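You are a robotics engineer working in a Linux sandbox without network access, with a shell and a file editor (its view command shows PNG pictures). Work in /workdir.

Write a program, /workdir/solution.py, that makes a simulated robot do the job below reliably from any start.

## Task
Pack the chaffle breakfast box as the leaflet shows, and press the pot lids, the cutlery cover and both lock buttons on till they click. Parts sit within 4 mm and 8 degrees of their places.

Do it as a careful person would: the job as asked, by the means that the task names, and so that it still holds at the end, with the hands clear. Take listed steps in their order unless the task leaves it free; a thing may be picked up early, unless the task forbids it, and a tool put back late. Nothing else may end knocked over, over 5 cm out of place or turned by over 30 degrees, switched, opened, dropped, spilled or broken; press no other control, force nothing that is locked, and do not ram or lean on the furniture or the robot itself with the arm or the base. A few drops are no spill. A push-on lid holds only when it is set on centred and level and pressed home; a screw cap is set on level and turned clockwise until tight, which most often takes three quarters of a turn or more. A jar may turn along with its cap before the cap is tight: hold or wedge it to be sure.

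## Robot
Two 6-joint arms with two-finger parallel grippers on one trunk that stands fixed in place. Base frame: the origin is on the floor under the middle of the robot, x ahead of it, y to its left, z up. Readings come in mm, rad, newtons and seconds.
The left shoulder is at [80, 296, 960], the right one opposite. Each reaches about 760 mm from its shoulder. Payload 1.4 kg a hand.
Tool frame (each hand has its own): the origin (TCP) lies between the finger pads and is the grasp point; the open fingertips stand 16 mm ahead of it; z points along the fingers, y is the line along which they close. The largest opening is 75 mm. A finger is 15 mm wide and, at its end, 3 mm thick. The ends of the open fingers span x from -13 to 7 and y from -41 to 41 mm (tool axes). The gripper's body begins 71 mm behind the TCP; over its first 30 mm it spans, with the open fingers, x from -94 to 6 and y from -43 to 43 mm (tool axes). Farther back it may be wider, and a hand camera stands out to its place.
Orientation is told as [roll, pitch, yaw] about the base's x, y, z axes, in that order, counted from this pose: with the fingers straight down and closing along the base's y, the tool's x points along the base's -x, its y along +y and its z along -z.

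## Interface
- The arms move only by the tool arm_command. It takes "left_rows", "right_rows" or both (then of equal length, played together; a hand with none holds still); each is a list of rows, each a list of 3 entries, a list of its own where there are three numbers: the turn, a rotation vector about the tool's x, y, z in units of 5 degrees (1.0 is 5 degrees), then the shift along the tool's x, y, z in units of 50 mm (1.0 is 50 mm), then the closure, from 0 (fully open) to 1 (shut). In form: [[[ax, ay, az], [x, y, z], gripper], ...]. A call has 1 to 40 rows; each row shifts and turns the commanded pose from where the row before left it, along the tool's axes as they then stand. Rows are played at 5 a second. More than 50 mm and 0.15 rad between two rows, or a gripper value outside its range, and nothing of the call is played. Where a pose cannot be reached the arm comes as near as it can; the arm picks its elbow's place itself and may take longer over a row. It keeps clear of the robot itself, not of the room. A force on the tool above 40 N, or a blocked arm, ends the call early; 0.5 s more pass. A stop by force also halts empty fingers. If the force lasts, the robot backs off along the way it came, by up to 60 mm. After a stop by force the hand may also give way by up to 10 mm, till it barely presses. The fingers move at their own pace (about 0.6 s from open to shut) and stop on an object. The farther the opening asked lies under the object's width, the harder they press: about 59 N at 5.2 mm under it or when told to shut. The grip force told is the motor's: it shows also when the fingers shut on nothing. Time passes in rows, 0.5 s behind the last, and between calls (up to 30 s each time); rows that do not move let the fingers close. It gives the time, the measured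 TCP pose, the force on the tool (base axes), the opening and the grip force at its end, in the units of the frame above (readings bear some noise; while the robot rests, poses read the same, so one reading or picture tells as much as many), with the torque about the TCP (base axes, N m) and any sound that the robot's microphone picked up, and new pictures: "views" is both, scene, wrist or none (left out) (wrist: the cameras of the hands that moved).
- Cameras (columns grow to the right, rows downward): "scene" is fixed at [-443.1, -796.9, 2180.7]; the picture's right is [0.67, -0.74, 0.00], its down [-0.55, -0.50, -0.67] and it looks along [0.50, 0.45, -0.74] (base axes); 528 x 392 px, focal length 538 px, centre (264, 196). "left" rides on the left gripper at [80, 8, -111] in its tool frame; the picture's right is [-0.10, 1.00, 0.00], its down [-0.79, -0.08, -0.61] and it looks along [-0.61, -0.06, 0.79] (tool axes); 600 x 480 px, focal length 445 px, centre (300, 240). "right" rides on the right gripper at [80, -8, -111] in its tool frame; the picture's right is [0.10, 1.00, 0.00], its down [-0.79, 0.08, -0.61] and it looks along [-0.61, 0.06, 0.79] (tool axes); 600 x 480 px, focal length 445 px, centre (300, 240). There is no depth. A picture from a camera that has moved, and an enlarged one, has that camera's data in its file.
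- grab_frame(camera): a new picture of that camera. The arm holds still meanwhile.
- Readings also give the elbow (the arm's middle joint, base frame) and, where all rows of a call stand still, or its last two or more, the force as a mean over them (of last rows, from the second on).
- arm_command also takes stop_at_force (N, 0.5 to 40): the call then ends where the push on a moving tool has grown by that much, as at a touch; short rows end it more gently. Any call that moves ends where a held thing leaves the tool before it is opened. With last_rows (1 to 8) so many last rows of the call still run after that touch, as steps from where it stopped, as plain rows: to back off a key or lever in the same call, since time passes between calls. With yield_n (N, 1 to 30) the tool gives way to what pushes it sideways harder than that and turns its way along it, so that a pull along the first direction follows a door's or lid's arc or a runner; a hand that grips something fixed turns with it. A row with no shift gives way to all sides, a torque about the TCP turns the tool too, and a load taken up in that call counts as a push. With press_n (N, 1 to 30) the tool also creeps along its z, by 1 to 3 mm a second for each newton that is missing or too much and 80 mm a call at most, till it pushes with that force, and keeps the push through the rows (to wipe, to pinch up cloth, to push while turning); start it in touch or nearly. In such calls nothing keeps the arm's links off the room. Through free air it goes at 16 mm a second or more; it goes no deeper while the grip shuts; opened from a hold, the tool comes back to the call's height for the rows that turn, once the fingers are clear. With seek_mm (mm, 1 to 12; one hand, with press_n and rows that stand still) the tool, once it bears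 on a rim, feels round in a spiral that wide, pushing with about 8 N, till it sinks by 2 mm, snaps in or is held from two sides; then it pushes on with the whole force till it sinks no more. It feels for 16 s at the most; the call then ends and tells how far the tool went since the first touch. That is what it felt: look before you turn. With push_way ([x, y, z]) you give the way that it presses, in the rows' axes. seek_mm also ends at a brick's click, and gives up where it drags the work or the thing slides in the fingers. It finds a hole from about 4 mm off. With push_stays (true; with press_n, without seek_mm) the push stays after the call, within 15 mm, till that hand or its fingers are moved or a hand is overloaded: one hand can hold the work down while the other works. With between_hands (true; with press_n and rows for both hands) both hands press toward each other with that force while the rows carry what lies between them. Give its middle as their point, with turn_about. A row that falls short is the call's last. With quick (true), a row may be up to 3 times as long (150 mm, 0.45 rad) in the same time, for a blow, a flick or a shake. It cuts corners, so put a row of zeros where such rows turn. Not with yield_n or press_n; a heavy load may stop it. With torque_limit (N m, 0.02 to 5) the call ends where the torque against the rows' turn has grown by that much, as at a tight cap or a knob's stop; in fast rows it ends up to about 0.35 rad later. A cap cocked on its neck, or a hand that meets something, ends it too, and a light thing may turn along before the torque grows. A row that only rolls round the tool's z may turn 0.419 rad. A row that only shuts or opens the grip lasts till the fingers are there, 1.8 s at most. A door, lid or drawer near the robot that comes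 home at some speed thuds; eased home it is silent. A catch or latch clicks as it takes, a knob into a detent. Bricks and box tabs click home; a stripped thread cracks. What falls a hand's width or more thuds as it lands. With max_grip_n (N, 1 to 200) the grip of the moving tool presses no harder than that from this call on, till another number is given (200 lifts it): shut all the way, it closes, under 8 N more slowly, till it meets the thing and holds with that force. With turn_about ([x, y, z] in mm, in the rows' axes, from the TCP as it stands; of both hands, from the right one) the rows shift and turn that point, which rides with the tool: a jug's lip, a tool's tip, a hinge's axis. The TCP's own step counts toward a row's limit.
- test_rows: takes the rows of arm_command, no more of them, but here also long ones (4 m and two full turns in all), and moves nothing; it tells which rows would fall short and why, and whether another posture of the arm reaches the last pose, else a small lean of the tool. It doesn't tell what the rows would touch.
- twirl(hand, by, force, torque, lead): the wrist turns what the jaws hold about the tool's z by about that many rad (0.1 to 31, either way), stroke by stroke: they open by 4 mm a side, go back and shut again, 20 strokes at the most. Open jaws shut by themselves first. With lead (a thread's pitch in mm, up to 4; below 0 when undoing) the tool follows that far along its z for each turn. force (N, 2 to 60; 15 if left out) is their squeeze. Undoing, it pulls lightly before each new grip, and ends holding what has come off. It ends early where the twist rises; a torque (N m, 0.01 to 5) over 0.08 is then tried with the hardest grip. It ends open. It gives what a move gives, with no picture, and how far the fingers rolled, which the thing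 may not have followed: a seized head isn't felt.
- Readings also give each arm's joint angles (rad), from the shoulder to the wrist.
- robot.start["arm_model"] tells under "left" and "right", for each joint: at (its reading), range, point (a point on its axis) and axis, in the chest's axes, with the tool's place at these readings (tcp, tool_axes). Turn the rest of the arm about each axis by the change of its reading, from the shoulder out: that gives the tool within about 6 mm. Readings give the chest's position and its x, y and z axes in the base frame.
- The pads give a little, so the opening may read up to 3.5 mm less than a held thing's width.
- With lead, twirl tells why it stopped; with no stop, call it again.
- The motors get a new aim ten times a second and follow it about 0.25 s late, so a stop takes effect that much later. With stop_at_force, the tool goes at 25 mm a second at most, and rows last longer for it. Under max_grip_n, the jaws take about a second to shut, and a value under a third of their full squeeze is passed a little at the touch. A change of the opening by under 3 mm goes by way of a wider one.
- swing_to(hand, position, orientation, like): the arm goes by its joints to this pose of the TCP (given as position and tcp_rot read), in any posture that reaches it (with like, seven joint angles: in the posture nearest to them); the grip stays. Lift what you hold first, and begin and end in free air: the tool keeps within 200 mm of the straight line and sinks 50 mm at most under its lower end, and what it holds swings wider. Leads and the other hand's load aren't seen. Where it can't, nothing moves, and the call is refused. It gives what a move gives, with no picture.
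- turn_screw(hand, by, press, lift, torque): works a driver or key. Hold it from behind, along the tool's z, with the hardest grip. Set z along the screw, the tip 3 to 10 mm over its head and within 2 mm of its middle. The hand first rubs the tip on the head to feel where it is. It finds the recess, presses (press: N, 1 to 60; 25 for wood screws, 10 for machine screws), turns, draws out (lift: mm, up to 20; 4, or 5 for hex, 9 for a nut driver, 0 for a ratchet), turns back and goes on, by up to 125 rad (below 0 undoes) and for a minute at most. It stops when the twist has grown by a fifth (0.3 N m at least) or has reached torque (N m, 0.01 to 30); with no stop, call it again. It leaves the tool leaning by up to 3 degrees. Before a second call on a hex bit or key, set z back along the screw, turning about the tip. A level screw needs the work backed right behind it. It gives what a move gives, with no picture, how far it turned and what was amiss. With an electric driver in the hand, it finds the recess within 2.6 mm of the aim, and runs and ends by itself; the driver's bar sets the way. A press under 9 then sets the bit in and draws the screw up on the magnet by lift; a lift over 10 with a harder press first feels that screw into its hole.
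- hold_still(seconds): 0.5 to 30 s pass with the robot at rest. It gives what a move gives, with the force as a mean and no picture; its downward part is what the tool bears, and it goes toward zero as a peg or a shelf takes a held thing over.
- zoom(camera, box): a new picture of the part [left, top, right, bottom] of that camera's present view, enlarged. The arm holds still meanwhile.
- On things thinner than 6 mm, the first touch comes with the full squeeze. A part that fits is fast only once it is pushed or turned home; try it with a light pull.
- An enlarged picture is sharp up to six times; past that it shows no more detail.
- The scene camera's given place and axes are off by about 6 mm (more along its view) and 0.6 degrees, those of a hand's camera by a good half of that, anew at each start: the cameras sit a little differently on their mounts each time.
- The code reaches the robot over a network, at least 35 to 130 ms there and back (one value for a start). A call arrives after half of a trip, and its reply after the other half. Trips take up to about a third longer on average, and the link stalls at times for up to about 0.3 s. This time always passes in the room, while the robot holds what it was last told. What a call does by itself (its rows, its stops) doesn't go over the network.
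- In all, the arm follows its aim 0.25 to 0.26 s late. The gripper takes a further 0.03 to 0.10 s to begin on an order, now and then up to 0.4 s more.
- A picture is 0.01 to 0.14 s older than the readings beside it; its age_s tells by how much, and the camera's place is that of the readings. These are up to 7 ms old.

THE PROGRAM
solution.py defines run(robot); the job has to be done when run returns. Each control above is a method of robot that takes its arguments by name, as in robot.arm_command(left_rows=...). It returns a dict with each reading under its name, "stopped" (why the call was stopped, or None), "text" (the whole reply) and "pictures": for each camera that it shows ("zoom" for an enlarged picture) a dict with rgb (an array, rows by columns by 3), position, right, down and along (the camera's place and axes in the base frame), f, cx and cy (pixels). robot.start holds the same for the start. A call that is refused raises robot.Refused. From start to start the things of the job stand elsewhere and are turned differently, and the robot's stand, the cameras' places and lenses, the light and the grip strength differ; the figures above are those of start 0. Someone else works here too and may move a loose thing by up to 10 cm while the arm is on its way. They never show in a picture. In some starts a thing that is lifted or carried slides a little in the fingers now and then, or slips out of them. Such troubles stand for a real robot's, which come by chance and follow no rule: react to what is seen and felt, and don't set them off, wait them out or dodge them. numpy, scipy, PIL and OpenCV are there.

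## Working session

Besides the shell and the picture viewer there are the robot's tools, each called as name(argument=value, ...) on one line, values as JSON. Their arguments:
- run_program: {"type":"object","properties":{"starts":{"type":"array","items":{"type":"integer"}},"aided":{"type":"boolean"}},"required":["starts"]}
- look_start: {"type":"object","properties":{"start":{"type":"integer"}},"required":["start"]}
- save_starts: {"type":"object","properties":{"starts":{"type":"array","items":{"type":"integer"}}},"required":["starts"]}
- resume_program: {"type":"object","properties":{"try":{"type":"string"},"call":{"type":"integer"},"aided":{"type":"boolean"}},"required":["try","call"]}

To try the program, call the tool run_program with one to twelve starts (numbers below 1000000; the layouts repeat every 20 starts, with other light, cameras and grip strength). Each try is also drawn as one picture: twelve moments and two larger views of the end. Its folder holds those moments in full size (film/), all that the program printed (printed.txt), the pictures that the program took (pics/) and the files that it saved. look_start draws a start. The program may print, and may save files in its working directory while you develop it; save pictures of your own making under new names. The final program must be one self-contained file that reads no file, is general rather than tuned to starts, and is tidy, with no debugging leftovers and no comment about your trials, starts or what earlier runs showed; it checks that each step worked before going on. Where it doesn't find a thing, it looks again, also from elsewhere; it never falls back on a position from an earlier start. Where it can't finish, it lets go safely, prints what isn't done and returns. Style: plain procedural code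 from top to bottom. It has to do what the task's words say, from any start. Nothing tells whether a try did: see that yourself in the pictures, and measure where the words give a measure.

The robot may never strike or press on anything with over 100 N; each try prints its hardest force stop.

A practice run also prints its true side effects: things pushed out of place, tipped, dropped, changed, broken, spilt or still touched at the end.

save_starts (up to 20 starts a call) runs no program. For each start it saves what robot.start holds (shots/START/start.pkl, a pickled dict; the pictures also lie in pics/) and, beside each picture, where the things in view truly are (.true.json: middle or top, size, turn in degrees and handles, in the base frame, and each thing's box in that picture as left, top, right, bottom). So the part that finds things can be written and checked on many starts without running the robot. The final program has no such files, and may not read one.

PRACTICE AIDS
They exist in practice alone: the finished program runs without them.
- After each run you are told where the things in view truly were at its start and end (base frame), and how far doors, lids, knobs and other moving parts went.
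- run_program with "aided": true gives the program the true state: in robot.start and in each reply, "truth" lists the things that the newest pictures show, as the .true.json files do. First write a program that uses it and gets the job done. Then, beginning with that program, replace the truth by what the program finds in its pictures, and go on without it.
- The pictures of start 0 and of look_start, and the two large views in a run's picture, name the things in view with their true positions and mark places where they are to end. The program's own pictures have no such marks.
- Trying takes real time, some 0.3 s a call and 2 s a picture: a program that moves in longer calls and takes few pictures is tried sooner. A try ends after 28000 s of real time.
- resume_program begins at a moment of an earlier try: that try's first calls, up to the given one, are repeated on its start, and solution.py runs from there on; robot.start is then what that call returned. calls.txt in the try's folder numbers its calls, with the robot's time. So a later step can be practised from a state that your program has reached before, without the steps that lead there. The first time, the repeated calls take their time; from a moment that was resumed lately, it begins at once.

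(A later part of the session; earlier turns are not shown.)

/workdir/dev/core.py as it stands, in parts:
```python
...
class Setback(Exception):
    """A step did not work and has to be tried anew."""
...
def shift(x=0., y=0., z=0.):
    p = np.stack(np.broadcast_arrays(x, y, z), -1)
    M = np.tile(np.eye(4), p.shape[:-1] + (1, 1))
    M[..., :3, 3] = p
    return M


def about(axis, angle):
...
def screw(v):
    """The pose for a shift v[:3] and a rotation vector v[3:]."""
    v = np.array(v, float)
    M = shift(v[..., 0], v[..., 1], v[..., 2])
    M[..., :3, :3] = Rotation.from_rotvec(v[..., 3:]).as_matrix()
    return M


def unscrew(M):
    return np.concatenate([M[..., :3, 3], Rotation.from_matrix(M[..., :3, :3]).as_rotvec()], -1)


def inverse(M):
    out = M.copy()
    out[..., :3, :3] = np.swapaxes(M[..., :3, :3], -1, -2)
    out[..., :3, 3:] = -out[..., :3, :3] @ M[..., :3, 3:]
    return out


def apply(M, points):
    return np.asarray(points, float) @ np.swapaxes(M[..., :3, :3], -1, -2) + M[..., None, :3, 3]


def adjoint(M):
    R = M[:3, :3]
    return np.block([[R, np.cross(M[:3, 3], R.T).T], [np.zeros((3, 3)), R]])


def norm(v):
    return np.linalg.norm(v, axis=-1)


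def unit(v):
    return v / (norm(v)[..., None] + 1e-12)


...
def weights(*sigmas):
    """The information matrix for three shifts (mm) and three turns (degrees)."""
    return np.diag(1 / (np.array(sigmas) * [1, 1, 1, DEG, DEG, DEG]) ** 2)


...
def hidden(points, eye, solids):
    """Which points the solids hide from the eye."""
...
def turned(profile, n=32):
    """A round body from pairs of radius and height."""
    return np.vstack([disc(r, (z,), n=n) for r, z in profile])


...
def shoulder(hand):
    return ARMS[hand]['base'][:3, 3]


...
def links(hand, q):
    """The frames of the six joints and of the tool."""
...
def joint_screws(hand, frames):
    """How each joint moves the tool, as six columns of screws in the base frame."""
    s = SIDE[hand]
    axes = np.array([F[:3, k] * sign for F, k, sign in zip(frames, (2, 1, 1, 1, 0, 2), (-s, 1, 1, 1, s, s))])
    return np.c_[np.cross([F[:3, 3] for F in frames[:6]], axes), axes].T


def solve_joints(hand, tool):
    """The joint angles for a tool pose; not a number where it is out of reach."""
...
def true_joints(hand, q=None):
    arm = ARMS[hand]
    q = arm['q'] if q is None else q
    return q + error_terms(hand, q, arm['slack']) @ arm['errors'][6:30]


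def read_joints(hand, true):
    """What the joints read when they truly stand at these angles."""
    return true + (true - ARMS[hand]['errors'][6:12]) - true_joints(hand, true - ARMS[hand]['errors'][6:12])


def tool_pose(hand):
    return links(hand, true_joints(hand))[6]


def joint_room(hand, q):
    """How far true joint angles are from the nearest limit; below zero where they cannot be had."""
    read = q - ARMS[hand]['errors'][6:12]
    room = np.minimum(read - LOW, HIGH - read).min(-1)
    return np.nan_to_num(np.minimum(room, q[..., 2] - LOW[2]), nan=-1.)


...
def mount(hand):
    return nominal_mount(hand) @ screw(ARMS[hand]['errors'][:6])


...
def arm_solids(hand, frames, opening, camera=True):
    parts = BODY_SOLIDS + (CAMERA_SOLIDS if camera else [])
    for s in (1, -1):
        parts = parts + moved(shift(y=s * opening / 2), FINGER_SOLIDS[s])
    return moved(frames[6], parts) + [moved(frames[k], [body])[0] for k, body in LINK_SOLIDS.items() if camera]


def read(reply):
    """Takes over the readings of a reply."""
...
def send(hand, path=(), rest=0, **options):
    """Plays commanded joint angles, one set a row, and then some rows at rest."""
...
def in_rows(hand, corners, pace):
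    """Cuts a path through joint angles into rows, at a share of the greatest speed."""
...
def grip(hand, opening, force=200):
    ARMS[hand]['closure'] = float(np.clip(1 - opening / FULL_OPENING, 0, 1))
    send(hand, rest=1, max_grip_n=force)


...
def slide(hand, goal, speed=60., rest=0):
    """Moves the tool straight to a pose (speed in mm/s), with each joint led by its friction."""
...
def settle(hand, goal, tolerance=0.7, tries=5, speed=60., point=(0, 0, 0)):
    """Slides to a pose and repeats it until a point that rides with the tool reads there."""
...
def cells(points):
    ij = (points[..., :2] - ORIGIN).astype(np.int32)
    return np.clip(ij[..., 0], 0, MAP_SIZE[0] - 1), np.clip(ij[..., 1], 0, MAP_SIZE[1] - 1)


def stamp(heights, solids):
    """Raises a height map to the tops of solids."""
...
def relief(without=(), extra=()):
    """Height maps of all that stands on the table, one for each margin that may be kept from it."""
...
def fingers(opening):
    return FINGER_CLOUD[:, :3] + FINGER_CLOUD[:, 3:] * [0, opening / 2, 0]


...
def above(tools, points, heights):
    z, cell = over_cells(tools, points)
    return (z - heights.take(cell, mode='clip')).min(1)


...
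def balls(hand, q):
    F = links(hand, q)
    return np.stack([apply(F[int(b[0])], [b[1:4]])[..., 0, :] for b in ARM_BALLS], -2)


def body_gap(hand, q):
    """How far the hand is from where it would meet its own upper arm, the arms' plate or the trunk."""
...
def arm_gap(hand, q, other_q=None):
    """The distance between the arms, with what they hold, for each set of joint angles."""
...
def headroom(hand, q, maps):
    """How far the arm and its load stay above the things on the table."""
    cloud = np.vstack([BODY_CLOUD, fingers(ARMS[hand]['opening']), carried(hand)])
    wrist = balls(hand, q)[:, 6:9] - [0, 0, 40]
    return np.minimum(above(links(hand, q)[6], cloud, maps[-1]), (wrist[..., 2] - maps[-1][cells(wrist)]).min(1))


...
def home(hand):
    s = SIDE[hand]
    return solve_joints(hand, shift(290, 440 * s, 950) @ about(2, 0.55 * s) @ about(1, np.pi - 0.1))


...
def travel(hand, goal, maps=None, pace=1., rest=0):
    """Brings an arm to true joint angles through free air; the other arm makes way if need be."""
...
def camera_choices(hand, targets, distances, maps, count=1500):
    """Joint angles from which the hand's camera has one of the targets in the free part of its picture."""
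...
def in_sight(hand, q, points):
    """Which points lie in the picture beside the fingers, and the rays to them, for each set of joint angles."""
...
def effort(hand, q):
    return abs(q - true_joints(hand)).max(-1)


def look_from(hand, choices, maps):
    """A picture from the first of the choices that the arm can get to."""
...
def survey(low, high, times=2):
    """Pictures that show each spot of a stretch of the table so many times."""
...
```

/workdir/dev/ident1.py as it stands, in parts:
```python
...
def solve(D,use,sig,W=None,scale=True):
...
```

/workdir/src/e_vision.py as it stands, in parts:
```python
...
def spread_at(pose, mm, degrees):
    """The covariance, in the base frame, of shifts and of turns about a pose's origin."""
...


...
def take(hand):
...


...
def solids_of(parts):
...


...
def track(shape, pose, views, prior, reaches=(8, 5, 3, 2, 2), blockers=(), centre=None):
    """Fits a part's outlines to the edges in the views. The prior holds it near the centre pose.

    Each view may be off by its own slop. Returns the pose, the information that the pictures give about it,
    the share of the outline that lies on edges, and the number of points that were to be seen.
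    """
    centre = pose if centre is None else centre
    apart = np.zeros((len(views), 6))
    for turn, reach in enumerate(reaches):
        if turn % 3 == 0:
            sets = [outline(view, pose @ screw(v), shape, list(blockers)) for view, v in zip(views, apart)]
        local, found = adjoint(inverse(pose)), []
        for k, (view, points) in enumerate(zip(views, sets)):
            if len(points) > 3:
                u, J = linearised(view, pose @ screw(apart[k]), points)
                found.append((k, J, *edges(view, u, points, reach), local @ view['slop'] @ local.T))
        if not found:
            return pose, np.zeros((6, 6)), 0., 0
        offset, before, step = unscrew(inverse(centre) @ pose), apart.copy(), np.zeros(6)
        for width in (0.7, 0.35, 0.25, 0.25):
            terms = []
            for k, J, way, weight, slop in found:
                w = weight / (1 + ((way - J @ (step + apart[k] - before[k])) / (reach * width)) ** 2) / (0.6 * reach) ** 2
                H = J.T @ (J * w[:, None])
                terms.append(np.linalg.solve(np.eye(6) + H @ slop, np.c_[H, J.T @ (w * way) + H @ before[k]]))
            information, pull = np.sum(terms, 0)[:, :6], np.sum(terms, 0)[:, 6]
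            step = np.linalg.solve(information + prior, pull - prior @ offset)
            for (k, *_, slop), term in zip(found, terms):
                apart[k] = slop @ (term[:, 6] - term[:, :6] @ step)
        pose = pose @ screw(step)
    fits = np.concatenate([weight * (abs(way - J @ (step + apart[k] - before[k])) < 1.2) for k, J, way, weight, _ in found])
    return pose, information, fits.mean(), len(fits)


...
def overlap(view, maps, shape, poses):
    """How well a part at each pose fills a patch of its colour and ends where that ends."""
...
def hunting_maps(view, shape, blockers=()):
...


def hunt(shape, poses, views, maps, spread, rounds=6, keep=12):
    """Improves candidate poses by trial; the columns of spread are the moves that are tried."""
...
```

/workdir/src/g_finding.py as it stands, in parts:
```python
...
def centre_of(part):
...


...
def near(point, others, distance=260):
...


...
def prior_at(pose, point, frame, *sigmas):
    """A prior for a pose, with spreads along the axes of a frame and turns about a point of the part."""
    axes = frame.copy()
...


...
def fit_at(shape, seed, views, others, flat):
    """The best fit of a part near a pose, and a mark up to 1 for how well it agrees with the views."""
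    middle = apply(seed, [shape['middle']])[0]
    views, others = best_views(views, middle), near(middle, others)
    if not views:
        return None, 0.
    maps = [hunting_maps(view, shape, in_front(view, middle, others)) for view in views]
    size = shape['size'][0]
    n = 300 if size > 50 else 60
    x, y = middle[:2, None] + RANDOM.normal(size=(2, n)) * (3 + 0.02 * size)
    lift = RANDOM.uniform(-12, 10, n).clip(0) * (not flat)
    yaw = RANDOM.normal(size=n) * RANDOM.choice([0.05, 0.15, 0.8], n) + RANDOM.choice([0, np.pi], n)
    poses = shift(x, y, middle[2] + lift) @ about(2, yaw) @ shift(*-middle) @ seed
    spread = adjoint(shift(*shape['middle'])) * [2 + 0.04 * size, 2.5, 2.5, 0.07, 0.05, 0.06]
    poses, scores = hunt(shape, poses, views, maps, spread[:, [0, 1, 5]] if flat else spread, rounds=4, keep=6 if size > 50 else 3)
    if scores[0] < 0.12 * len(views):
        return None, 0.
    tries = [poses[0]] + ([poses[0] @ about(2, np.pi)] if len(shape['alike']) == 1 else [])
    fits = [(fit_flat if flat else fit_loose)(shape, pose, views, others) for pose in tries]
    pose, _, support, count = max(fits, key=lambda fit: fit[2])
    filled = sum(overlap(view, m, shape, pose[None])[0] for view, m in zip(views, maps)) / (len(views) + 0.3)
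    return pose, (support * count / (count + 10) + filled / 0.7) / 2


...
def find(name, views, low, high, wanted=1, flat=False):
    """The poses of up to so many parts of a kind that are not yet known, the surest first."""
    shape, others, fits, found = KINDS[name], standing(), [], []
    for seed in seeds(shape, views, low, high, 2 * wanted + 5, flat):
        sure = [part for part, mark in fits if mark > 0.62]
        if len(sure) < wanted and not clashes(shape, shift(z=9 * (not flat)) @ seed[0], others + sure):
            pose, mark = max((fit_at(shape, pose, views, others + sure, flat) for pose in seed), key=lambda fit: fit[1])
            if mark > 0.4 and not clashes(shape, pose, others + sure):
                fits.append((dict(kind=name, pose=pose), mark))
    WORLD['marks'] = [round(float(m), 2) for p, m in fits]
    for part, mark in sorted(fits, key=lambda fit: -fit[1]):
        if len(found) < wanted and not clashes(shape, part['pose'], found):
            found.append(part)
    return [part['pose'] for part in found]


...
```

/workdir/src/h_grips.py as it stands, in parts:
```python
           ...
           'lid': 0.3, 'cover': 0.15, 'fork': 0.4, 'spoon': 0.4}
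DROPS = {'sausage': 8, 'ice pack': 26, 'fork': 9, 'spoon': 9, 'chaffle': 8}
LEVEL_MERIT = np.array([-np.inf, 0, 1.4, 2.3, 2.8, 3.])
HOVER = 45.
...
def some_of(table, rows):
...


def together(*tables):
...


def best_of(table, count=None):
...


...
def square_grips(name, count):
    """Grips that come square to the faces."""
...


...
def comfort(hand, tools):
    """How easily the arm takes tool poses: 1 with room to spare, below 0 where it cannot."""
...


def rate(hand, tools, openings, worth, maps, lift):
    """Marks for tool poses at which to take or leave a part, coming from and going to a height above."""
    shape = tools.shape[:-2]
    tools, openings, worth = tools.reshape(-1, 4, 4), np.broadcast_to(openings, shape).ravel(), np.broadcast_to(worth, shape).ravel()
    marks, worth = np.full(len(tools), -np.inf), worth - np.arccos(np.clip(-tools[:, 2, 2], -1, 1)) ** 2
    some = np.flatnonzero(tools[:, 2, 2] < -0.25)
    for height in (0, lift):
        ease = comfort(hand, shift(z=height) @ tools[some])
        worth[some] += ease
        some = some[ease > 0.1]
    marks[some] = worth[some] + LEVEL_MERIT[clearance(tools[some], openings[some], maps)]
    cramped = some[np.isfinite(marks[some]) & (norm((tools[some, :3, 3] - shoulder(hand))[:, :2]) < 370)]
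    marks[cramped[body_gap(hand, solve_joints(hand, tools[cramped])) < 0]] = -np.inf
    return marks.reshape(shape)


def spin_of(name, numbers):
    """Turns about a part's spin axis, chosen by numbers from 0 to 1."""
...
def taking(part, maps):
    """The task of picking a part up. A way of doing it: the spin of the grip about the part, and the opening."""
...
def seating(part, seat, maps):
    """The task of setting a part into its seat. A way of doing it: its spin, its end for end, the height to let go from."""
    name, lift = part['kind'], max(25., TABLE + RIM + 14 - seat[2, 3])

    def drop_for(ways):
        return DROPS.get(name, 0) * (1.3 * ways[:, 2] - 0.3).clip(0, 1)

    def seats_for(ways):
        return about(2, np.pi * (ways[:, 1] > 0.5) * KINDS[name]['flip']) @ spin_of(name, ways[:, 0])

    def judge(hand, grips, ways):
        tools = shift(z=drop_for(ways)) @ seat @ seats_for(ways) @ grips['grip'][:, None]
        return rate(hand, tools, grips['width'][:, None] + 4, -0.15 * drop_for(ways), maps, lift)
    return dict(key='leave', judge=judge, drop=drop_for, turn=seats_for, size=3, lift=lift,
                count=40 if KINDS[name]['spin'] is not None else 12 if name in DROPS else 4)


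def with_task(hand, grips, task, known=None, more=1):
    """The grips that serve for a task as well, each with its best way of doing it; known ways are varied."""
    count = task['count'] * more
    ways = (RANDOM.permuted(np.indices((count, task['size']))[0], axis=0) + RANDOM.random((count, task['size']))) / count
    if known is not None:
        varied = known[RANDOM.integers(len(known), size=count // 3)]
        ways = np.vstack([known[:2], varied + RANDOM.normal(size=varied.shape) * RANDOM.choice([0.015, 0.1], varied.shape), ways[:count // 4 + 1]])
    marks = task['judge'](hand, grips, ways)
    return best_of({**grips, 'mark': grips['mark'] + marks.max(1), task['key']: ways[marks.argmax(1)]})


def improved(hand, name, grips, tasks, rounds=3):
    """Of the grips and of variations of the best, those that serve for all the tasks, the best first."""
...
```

```bash
cd /workdir; python3 - <<'E'
s=open('src/e_vision.py').read()
s=s.replace("""    the share of the outline that lies on edges, and the number of points that were to be seen.
""","""    the share of the outline that lies on edges, the number of points that were to be seen,
    and for each view by itself its information and its pull on the pose.
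""")
s=s.replace("return pose, np.zeros((6, 6)), 0., 0\n","return pose, np.zeros((6, 6)), 0., 0, []\n")
s=s.replace("""            terms = []
            for k, J, way, weight, slop in found:""","""            terms, evidence = [], []
            for k, J, way, weight, slop in found:""")
s=s.replace("""                terms.append(np.linalg.solve(np.eye(6) + H @ slop, np.c_[H, J.T @ (w * way) + H @ before[k]]))
""","""                evidence.append((views[k], H, J.T @ (w * way) + H @ before[k]))
                terms.append(np.linalg.solve(np.eye(6) + H @ slop, np.c_[H, evidence[-1][2]]))
""")
s=s.replace("return pose, information, fits.mean(), len(fits)","return pose, information, fits.mean(), len(fits), [(view, H, pull - H @ step) for view, H, pull in evidence]")
open('src/e_vision.py','w').write(s)
s=open('src/g_finding.py').read()
s=s.replace("pose, _, support, count = max(fits","pose, _, support, count, _ = max(fits")
s=s.replace("    WORLD['marks'] = [round(float(m), 2) for p, m in fits]\n","")
open('src/g_finding.py','w').write(s)
s=open('src/h_grips.py').read()
s=s.replace("'fork': 9, 'spoon': 9, 'chaffle': 8}","'fork': 11, 'spoon': 11, 'chaffle': 8}")
s=s.replace("grips['width'][:, None] + 4, -0.15","grips['width'][:, None] + (-2 if name in ('fork', 'spoon') else 4), -0.15")
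s=s.replace("""    def drop_for(ways):
        return DROPS.get(name, 0) * (1.3 * ways[:, 2] - 0.3).clip(0, 1)

    def seats_for(ways):
        return about(2, np.pi * (ways[:, 1] > 0.5) * KINDS[name]['flip']) @ spin_of(name, ways[:, 0])

    def judge(hand, grips, ways):
        tools = shift(z=drop_for(ways)) @ seat @ seats_for(ways) @ grips['grip'][:, None]
""","""    def drop_for(ways):
        return DROPS.get(name, 0) * (1.3 * ways[:, 2] - 0.3).clip(0, 1)

    def poses_for(ways):
        return seat @ about(2, np.pi * (ways[:, 1] > 0.5) * KINDS[name]['flip']) @ spin_of(name, ways[:, 0])

    def judge(hand, grips, ways):
        tools = shift(z=drop_for(ways)) @ poses_for(ways) @ grips['grip'][:, None]
""").replace("drop=drop_for, turn=seats_for, size=3, lift=lift,","drop=drop_for, poses=poses_for, size=3, lift=lift,")
s=s.replace("def with_task(",'''def parking(part, maps, hands, reserved=()):
    """The task of standing a part on a free spot within reach of one of the hands. A way of doing it: turn and place."""
    shape, here = KINDS[part['kind']], centre_of(part)[:2]
    taken = np.where(WORLD['table'], maps[0], 2 * TABLE)
    stamp(taken, reserved)
    room = cv2.distanceTransform((taken < TABLE + 2).astype(np.uint8), cv2.DIST_L2, 3)
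    spots = np.argwhere(room[::5, ::5] > 16 + shape['size'][1] / 2) * 5 + ORIGIN
    spots = spots[np.argsort(np.min([np.maximum(norm(spots - shoulder(h)[:2]), 480) for h in hands], 0) + norm(spots - here) / 5)[:2500]]

    def poses_for(ways):
        x, y = spots[(ways[:, 1] % 1 * len(spots)).astype(int)].T
        return shift(x, y, TABLE) @ about(2, 2 * np.pi * ways[:, 0])

    def judge(hand, grips, ways):
        poses = poses_for(ways)
        free = room[cells(apply(poses, shape['cloud']))].min(1)
        far = np.min([norm(poses[:, :2, 3] - shoulder(h)[:2]) for h in hands], 0)
        worth = np.where(free > 14, np.minimum(free, 35) / 12 - 3, -np.inf) - np.maximum(far - 480, 0) / 30 - norm(poses[:, :2, 3] - here) / 400
        return rate(hand, poses @ grips['grip'][:, None], grips['width'][:, None] + 10, worth, maps, HOVER)
    return dict(key='leave', judge=judge, drop=lambda ways: 0 * ways[:, 0], poses=poses_for, size=2, lift=HOVER, count=240)


def with_task(''')
s=s.replace("some = np.flatnonzero(tools[:, 2, 2] < -0.25)","some = np.flatnonzero(np.isfinite(worth) & (tools[:, 2, 2] < -0.25))")
s+='''

def leavings(hand, name, task):
    """The grips with which a hand can set a part down, the best first."""
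    return improved(hand, name, square_grips(name, 20000 // max(task['count'], 25)), [task], rounds=2)


# ---------------------------------------------------------------- passing a part from hand to hand

HAND_BALLS = np.array([(x, s * y, z, r, s) for s in (1, -1) for x, y, z, r in
                       ((-2, 1, 10, 7), (-7, 2, -1, 11), (-13, 4, -17, 18), (-12, 8, -42, 19), (-40, 8, -48, 22))]
                      + [(x, y, -82, 42, 0) for x in (-22, -66) for y in (-31, 31)]
                      + [(-44, 0, -130, 36, 0), (-44, 0, -175, 40, 0), (86, 0, -120, 27, 0), (35, 0, -120, 22, 0)], float)
APPROACH = 50.


def hand_balls(tools, openings):
    return apply(tools, HAND_BALLS[:, :3] + np.multiply.outer(openings, HAND_BALLS[:, 4:] * [0, 0.5, 0]))


def varied(grips, count):
    """The best grips, leaving out those that are much like a better one."""
    keys = np.c_[grips['which'], grips['grip'][:, :3, 3] / 7, grips['grip'][:, :3, 2] / 0.25, grips['grip'][:, :3, 1]].round()
    return some_of(grips, np.sort(np.unique(keys, axis=0, return_index=True)[1])[:count])


def plan_handover(hand, name, given, taken, maps):
    """The best pair of grips for giving and for taking a part, with the part's pose in the air; None if there is none."""
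    given, taken, other, shape = varied(given, 40), varied(taken, 90), OTHER[hand], KINDS[name]
    turns = shape['alike'][::9 if shape['spin'] is not None else 1]
    taken = together(*[{**taken, 'grip': turn @ taken['grip']} for turn in turns])
    radii, giver, gaps = HAND_BALLS[:, 3], hand_balls(given['grip'], given['width']).astype(np.float32), np.inf
    for back in (0, 25):
        taker = hand_balls(taken['grip'] @ shift(z=-back), taken['width'] + 18).astype(np.float32)
        gaps = np.minimum(gaps, [(norm(taker[:, :, None] - balls) - radii[:, None] - radii).min((1, 2)) for balls in giver])
        body = (norm(taker[:, 10:, None] - shape['cloud']) - radii[10:, None]).min((1, 2))
        gaps = np.where(body > 0, gaps, -1)
    marks = np.where(gaps > 3, given['mark'][:, None] + taken['mark'] + np.minimum(gaps, 12) / 6, -np.inf)
    for _ in range(12):
        i, j = np.unravel_index(marks.argmax(), marks.shape)
        if not np.isfinite(marks[i, j]):
            break
        poses = shift(*RANDOM.uniform([300, -130, TABLE + 110], [480, 130, TABLE + 240], (5000, 3)).T)
        poses[:, :3, :3] = Rotation.from_quat(RANDOM.normal(size=(5000, 4))).as_matrix()
        ease = np.ones(len(poses))
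        for h, tool in ((hand, given['grip'][i]), (other, taken['grip'][j]), (other, taken['grip'][j] @ shift(z=-APPROACH))):
            ease = np.minimum(ease, comfort(h, poses @ tool))
            poses, ease = poses[ease > 0.5], ease[ease > 0.5]
        q, other_q = solve_joints(hand, poses @ given['grip'][i]), solve_joints(other, poses @ taken['grip'][j])
        a, b = balls(hand, q), balls(other, other_q)
        apart = norm(a[:, :, None] - b[:, None]) - ARM_BALLS[:, 4:] - ARM_BALLS[:, 4]
        room = np.min([apart[:, :9].min((1, 2)), apart[:, :, :9].min((1, 2)), body_gap(hand, q) + 10, body_gap(other, other_q) + 10,
                       headroom(hand, q, maps), headroom(other, other_q, maps), above(poses, shape['cloud'], maps[-1])], 0)
        if (room > 20).any():
            worth = np.where(room > 20, ease + np.minimum(room, 50) / 50 - (poses[:, 2, 3] - TABLE) / 150, -np.inf)
            return dict(given=some_of(given, [i]), taken=some_of(taken, [j]), pose=poses[worth.argmax()], mark=marks[i, j])
        marks -= 0.3 * np.outer(given['grip'][:, :3, 2] @ given['grip'][i, :3, 2] > 0.95, taken['grip'][:, :3, 2] @ taken['grip'][j, :3, 2] > 0.95)
        marks[i, j] = -np.inf
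    return None
'''
open('src/h_grips.py','w').write(s)
E
cat > src/i_observing.py <<'E'


# ---------------------------------------------------------------- close looks

def follow(part, pose):
    """Gives a part a new pose; what sits on it goes along."""
    for rider in PARTS:
        if rider.get('on') is part:
            follow(rider, pose @ inverse(part['pose']) @ rider['pose'])
    part['pose'] = pose


def update_held():
    for hand, arm in ARMS.items():
        if arm['part']:
            arm['part']['pose'] = tool_pose(hand) @ arm['part']['grasp']


def around(part, distance=200):
    """The solids of the other parts that may hide it."""
    return solids_of(near(centre_of(part), [p for p in PARTS if p is not part and p['pose'] is not None], distance))


def resting(part, mm=2., degrees=2., loose=0.4):
    """The prior for a part that stands on something; loose is how far its height and lean may differ."""
    return prior_at(part['pose'], KINDS[part['kind']]['middle'], np.eye(4), mm, mm, loose, loose / 2, loose / 2, degrees)


def gripped(part, mm=1.5, degrees=1.5):
    """The prior for a part between the fingers."""
    return prior_at(part['pose'], inverse(part['grasp'])[:3, 3], tool_pose(part['hand']), mm, 0.8, mm, 1.2, degrees, 1.2)


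def fit_part(part, views, prior, reaches=(10, 7, 5, 3, 2, 2), start=None):
    return track(KINDS[part['kind']], part['pose'] if start is None else start, views, prior, reaches, around(part), part['pose'])


def observe(views, things):
    """Corrects the poses of parts, each given with its prior, by what the hands see from where they stand.

    Returns for each hand what leads from its computed pose to its true one, and for each part
    the share of its outline that was found (1 where too little of it is in sight to tell).
    """
    update_held()
    n, hands, supports = 6 * len(things), list(SIDE), []
    H = block_diag(*[prior for _, prior in things], *[np.linalg.inv(spread_at(tool_pose(h), 0.8, 0.2)) for h in hands])
    g, floor = np.zeros(n + 12), np.linalg.inv(weights(0.15, 0.15, 0.15, 0.1, 0.1, 0.1))
    for k, (part, prior) in enumerate(things):
        pose, _, support, count, evidence = fit_part(part, views, prior)
        supports.append(support if count > 25 else 1.)
        local, offset = adjoint(inverse(part['pose'])), unscrew(inverse(part['pose']) @ pose)
        for view, information, pull in evidence if support > 0.35 else ():
            J = np.zeros((6, n + 12))
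            J[:, 6 * k:6 * k + 6] = np.eye(6)
            for h, sign in ((part['hand'], 1), (view['hand'], -1)):
                if h:
                    J[:, n + 6 * hands.index(h):][:, :6] += sign * local
            term = np.linalg.solve(np.eye(6) + information @ floor, np.c_[information, pull + information @ offset])
            H, g = H + J.T @ term[:, :6] @ J, g + J.T @ term[:, 6]
    steps = np.linalg.solve(H, g).reshape(-1, 6)
    for (part, _), pose in zip(things, [part['pose'] @ screw(step) for (part, _), step in zip(things, steps)]):
        follow(part, pose)
        if part['hand']:
            part['grasp'] = inverse(tool_pose(part['hand'])) @ pose
    tools = {h: tool_pose(h) for h in hands}
    return {h: tools[h] @ screw(adjoint(inverse(tools[h])) @ step) @ inverse(tools[h]) for h, step in zip(hands, steps[-2:])}, supports


def still_held(part, views):
    """Whether a part is seen between the fingers; finds it there if it has slid or turned."""
    update_held()
    shape, tool, middle = KINDS[part['kind']], tool_pose(part['hand']), inverse(part['grasp'])[:3, 3]
    maps = [hunting_maps(view, shape) for view in views]

    def mark(fit):
        return fit[2] + np.mean([overlap(view, m, shape, fit[0][None])[0] for view, m in zip(views, maps)])
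    fits = [fit_part(part, views, gripped(part)), fit_part(part, views, gripped(part, 6, 12), (16, 12, 8, 5, 3, 2, 2))]
    if max(fit[2] for fit in fits) < 0.62:
        moves = RANDOM.normal(size=(900, 6)) * [9, 0.5, 9, 0.02, 0.35, 0.02] * RANDOM.choice([0.4, 1], (900, 1))
        spread = adjoint(inverse(part['grasp'])) * [4, 0.5, 4, 0.02, 0.1, 0.02]
        start = hunt(shape, tool @ screw(moves) @ part['grasp'], views, maps, spread)[0][0]
        fits.append(fit_part(part, views, prior_at(part['pose'], middle, tool, 20, 1.5, 20, 3, 40, 3), start=start))
    marks = [mark(fit) - 0.04 * k for k, fit in enumerate(fits)]
    best = fits[int(np.argmax(marks))]
    if best is not fits[0] and max(marks) > 0.5:
        part['grasp'] = inverse(tool) @ best[0]
    return max(marks) > 0.5


def watch(hand, points, busy, hiding):
    """A picture of points from beside the other arm, which takes the given joint angles meanwhile; none if it cannot be had."""
    maps, other, middle = relief(), OTHER[hand], points.mean(0)
    q = np.vstack([true_joints(hand), camera_choices(hand, middle, (200, 450), maps)])
    for angles in busy:
        q = q[arm_gap(hand, q, angles) > 22]
    if not len(q):
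        return []
    seen, rays = in_sight(hand, q, points)
    across = norm(np.cross(unit(rays.mean(1)), unit(middle - (tool_pose(other) @ mount(other))[:3, 3])))
    marks = across - norm(rays.mean(1)) / 400 - 0.15 * effort(hand, q) + 0.2 * (effort(hand, q) == 0)
    some = np.argsort(-marks - 3 * seen.mean(1) + RANDOM.normal(size=len(q)) * 0.3 * (effort(hand, q) > 0))[:60]
    solids = hiding + arm_solids(other, links(other, true_joints(other)), ARMS[other]['opening'])
    shown = [(seen[k] & ~hidden(points, points[0] - rays[k, 0], solids)).mean() for k in some]
    q = q[some[np.argsort(-marks[some] - 3 * np.array(shown))]]
    if effort(hand, q[0]) == 0:
        return [take(hand)]
    try:
        return [look_from(hand, q, maps)]
    except Setback:
        return []


def look_for(part):
    """Finds a part that is not where it was: first nearby, then all over the table."""
    (front, right), (back, left) = (f(np.argwhere(WORLD['table']), 0) + ORIGIN for f in (np.min, np.max))
    whole = np.array([front, right]), np.array([back, left])
    stretches = [whole, whole]
    if part['pose'] is not None:
        stretches.insert(0, tuple(np.clip(centre_of(part)[:2] + d, *whole) for d in (-140, 140)))
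    part['pose'] = None
    for low, high in stretches:
        found = find(part['kind'], survey(low, high, 3 if low is not whole[0] else 2), low - 40, high + 40)
        if found:
            part['pose'] = found[0]
            return
    raise Setback(f'the {part["kind"]} is not to be seen')
E
cat > src/j_handling.py <<'E'


# ---------------------------------------------------------------- handling a part

SQUEEZE = {'sausage': 25, 'chaffle': 25, 'syrup pot': 35, 'cheese pot': 35}
ENTRY = {'long divider': 58, 'short divider': 58, 'sausage': 9, 'ice pack': 58, 'chaffle': 15, 'syrup pot': 7, 'cheese pot': 7,
         'pot lid': 9, 'lid': 16, 'button': 11, 'fork': 13, 'spoon': 13, 'cover': 10}
PRESSED = ('pot lid', 'button', 'cover')


def hover_over(hand, tool, least, maps):
    """The lowest pose, at least so far above a tool pose, in which the hand and its load are clear of everything."""
    tools = shift(z=np.r_[np.arange(least, 135, 8), np.arange(least, 0, -8)]) @ tool
    q = solve_joints(hand, tools)
    good = np.flatnonzero(joint_room(hand, q) > 0.005)
    if not len(good):
        return tool
    return tools[good[np.minimum(headroom(hand, q[good], maps), 4).argmax()]]


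def rise(hand, least=HOVER, speed=90.):
    slide(hand, hover_over(hand, tool_pose(hand), least, relief()), speed)


def lower(hand, goal, heights, point=(0, 0, 0)):
    """Goes down by way of heights above a pose until something is in the way; tells how far above the pose it ends."""
    for height in heights:
        slide(hand, shift(z=height) @ goal, 40.)
        left = (apply(tool_pose(hand), [point]) - apply(goal, [point]))[0, 2]
        if left > height + 5.5:
            break
    return left


def press(hand, goal, point):
    """Pushes a point that rides with the tool down, harder and harder, until there is a click; tells whether there was."""
    arm, heard, aside = ARMS[hand], WORLD['heard'], np.zeros(3)
    for force in (6, 11, 16, 21, 26, 31):
        spot = apply(tool_pose(hand), [point])[0]
        miss = spot - apply(goal, [point])[0]
        aside = aside - 0.5 * miss * [1, 1, 0]
        q = solve_joints(hand, shift(*aside[:2], miss[2]) @ goal)
        if joint_room(hand, q) < 0 or norm(miss[:2]) > 6 or WORLD['heard'] > heard:
            break
        torques = joint_screws(hand, links(hand, q)).T @ np.r_[0, 0, -force, np.cross(spot, [0, 0, -force])]
        aim = read_joints(hand, q) + arm['sag'] + torques / STIFFNESS + STICTION * np.tanh(torques / 500)
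        send(hand, in_rows(hand, [arm['aim'], np.clip(aim, LOW, HIGH)], 0.15), rest=1)
    slide(hand, shift(z=(apply(tool_pose(hand), [point]) - apply(goal, [point]))[0, 2] + 1) @ goal)
    return WORLD['heard'] > heard


def attach(hand, part, grips):
    part.update(hand=hand, on=None, grasp=inverse(grips['grip'][0]), which=grips['which'][0], width=grips['width'][0])
    ARMS[hand]['part'] = part


def let_go(hand, spare):
    part = ARMS[hand]['part']
    update_held()
    grip(hand, part['width'] + spare)
    ARMS[hand]['part'] = part['hand'] = None


def in_hand(part):
    """The grip in which a part is held, as a table of one."""
    return dict(which=np.array([part['which']]), grip=inverse(part['grasp'])[None], width=np.array([part['width']]), mark=np.zeros(1))


def check_hold(part, views):
    """Gives the part up for lost unless it is felt and seen between the fingers."""
    hand = part['hand']
    if ARMS[hand]['opening'] < part['width'] - 5.5 or not still_held(part, views):
        let_go(hand, 15)
        part['lost'] = True
        raise Setback(f'the {part["kind"]} is not in the {hand} hand')


def grab(hand, part, grips):
    """Brings the fingers round a part, after a last look at it, and shuts them."""
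    name, maps = part['kind'], relief()
    tool, opening = (v[0, 0] for v in taking(part, maps)['tools'](grips, grips['take']))
    on_part, before = inverse(part['pose']) @ tool, centre_of(part)
    grip(hand, opening)
    travel(hand, solve_joints(hand, hover_over(hand, tool, HOVER, maps)), maps, rest=1)
    tilted = part['pose'][2, 3] > TABLE + 1.5 or name in ('chaffle', 'sausage')
    warps, (support,) = observe([take(hand)], [(part, resting(part, 3, 3, 1.5 if tilted else 0.5))])
    if support < 0.42:
        part['lost'] = True
        raise Setback(f'the {name} is not where it was')
    goal = inverse(warps[hand]) @ part['pose'] @ on_part
    if norm(centre_of(part) - before) > 4 or comfort(hand, goal) < 0:
        raise Setback(f'the {name} has shifted')
    depth = max(apply(part['pose'], KINDS[name]['hull'])[:, 2].max() - apply(goal, fingers(opening))[:, 2].min(), 0)
    settle(hand, shift(z=min(depth + 4, HOVER)) @ goal, 1.2, 3)
    if lower(hand, goal, np.linspace(depth, 0, int(depth / 14) + 2)[1:]) > 5:
        raise Setback(f'the fingers met something beside the {name}')
    settle(hand, goal, 1., 3, 30.)
    grip(hand, 0, min(SQUEEZE.get(name, 200), 15 if grips['span'][0] > grips['width'][0] + 3 else 200))
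    if not grips['width'][0] - 5.5 < ARMS[hand]['opening'] < grips['span'][0] + 5:
        grip(hand, opening)
        raise Setback(f'the fingers did not shut on the {name}')
    attach(hand, part, grips)
    aligned = inverse(grips['grip'][0]) @ grips['tool'][0]
    part['grasp'] = inverse(tool_pose(hand)) @ goal @ inverse(grips['grip'][0]) @ grips['tool'][0] @ inverse(on_part) if False else \
        inverse(tool_pose(hand)) @ goal @ aligned @ inverse(on_part)
    part['grasp'][1, 3] -= (inverse(tool_pose(hand)) @ goal)[1, 3]


def pick_up(hand, part, grips):
    grab(hand, part, grips)
    if grips['span'][0] > grips['width'][0] + 3:
        slide(hand, hover_over(hand, tool_pose(hand), 30, [WORLD['fixtures']]), 30.)
        grip(hand, 0, SQUEEZE.get(part['kind'], 200))
        rise(hand, 10)
    else:
        rise(hand, speed=60.)
    check_hold(part, [take(hand)])


def hand_over(part, plan):
    """Passes a part to the other hand."""
    giver, name, grips = part['hand'], part['kind'], plan['taken']
    taker, maps = OTHER[giver], relief()
    grip(taker, grips['width'][0] + 18)
    travel(giver, solve_joints(giver, plan['pose'] @ inverse(part['grasp'])), maps)
    travel(taker, solve_joints(taker, plan['pose'] @ grips['grip'][0] @ shift(z=-APPROACH)), maps, rest=1)
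    views, before = [take(giver), take(taker)], inverse(part['grasp'])
    check_hold(part, views)
    warps, _ = observe(views, [(part, gripped(part))])
    if norm((inverse(part['grasp']) - before)[:3, 3]) > 4:
        raise Setback(f'the {name} has slid in the fingers')
    goal = inverse(warps[taker]) @ warps[giver] @ part['pose'] @ grips['grip'][0]
    settle(taker, goal @ shift(z=-28), 1.2, 3)
    if norm(settle(taker, goal, 1., 4, 40.)) > 4:
        slide(taker, goal @ shift(z=-APPROACH))
        raise Setback(f'the {taker} hand met the {name}')
    grip(taker, 0, SQUEEZE.get(name, 200))
    if abs(ARMS[taker]['opening'] - grips['width'][0]) > 5.5:
        grip(taker, grips['width'][0] + 18)
        slide(taker, goal @ shift(z=-APPROACH))
        raise Setback(f'the {taker} hand did not get the {name}')
    let_go(giver, 14)
    attach(taker, part, grips)
    slide(giver, hover_back(giver))
    travel(giver, home(giver), maps)
    check_hold(part, [take(taker)])


def hover_back(hand):
    """The pose farthest back along the fingers that the arm can take."""
    tools = tool_pose(hand) @ shift(z=-np.arange(APPROACH + 10, 0, -10))
    return tools[(joint_room(hand, solve_joints(hand, tools)) > 0).argmax()]


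def way_down(part, task):
    """The best way of setting a part down as it is held; None if there is none."""
    best = with_task(part['hand'], in_hand(part), task, more=6)
    if len(best['mark']):
        return best_of(together(best, with_task(part['hand'], in_hand(part), task, best['leave'], more=4)), 1)['leave']
    return None


def bearers(base):
    """A part and what it sits on, with their priors, from the bottom up."""
    if base is None:
        return []
    return bearers(base.get('on')) + [(base, resting(base, 1.5, 0.6, 0.2) if base['kind'] in ('box', 'lid') else resting(base, 1.5, 2))]


def look_at_both(hand, part, base, busy):
    """Pictures of a part and of the place for it from both hands."""
    update_held()
    cloud = KINDS[part['kind']]['cloud']
    cloud = cloud[::len(cloud) // 20 + 1]
    spots = np.vstack([apply(links(hand, q)[6] @ part['grasp'], cloud) for q in busy] if part['hand'] else [apply(part['pose'], cloud)])
    return (watch(OTHER[hand], spots + [0, 0, 1], busy, around(part)) if base else []) + [take(hand)]


def set_down(part, task, way, base=None):
    """Sets a held part down: into a seat on a base, or on the table."""
    hand, name = part['hand'], part['kind']
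    pose, drop = task['poses'](way)[0], task['drop'](way)[0]
    seat = inverse(base['pose']) @ pose if base else pose
    entry = max(ENTRY[name] if base else 0, drop)
    maps = relief()
    tool = shift(z=drop) @ pose @ inverse(part['grasp'])
    travel(hand, solve_joints(hand, hover_over(hand, tool, max(task['lift'] - drop, 10), maps)), maps, rest=1)
    for attempt in range(6):
        before = inverse(part['grasp'])
        views = look_at_both(hand, part, base, [true_joints(hand), solve_joints(hand, tool)])
        check_hold(part, views)
        warps, supports = observe(views, bearers(base) + [(part, gripped(part))])
        if base and supports[0] < 0.4:
            WORLD['box']['lost'] = True
            raise Setback('the box is not where it was')
        slid = unscrew(part['grasp'] @ before)
        goal = inverse(warps[hand]) @ (base['pose'] if base else np.eye(4)) @ seat @ inverse(part['grasp'])
        if norm(slid[:3]) > 4 or norm(slid[3:]) > 6 * DEG or comfort(hand, shift(z=drop) @ goal) < 0:
            raise Setback(f'the {name} has slid in the fingers')
        goal = shift(*RANDOM.normal(size=2) * 0.4 * max(attempt - 1, 0)) @ goal
        point = apply(part['grasp'], [KINDS[name]['middle']])[0]
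        settle(hand, shift(z=entry + 4) @ goal, 0.6, 6, 50., point)
        end = drop if drop > 0.5 else -3.5
        heights = [h for h in (entry - 2, entry - 7, *np.linspace(entry - 7, end, int(entry / 16) + 2)[1:-1]) if h > end + 2] + [end]
        if lower(hand, goal, heights, point) < drop + 3 or name in PRESSED and base:
            break
        slide(hand, shift(z=entry + 10) @ goal)
    else:
        rise(hand, 10)
        raise Setback(f'the {name} does not go in')
    clicked = name in PRESSED and base and press(hand, goal, point)
    if drop <= 0.5:
        slide(hand, shift(z=(tool_pose(hand) - goal)[2, 3]) @ goal)
    let_go(hand, 4 if base else 10)
    part.update(pose=(base['pose'] if base else np.eye(4)) @ seat, on=base, clicked=clicked)
    rise(hand, 40)
E
sed -i 's/^    part\[.grasp.\] = inverse(tool_pose(hand)) @ goal @ inverse(grips.*if False else \\$/    part['"'"'grasp'"'"'] = \\/' src/j_handling.py; python3 - <<'E'
s=open('/workdir/src/j_handling.py').read()
s=s.replace("    part['grasp'] = \\\n        inverse","    part['grasp'] = inverse")
open('/workdir/src/j_handling.py','w').write(s)
E
grep -n "aligned" src/j_handling.py
```

```text
103:    aligned = inverse(grips['grip'][0]) @ grips['tool'][0]
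104:    part['grasp'] = inverse(tool_pose(hand)) @ goal @ aligned @ inverse(on_part)
```

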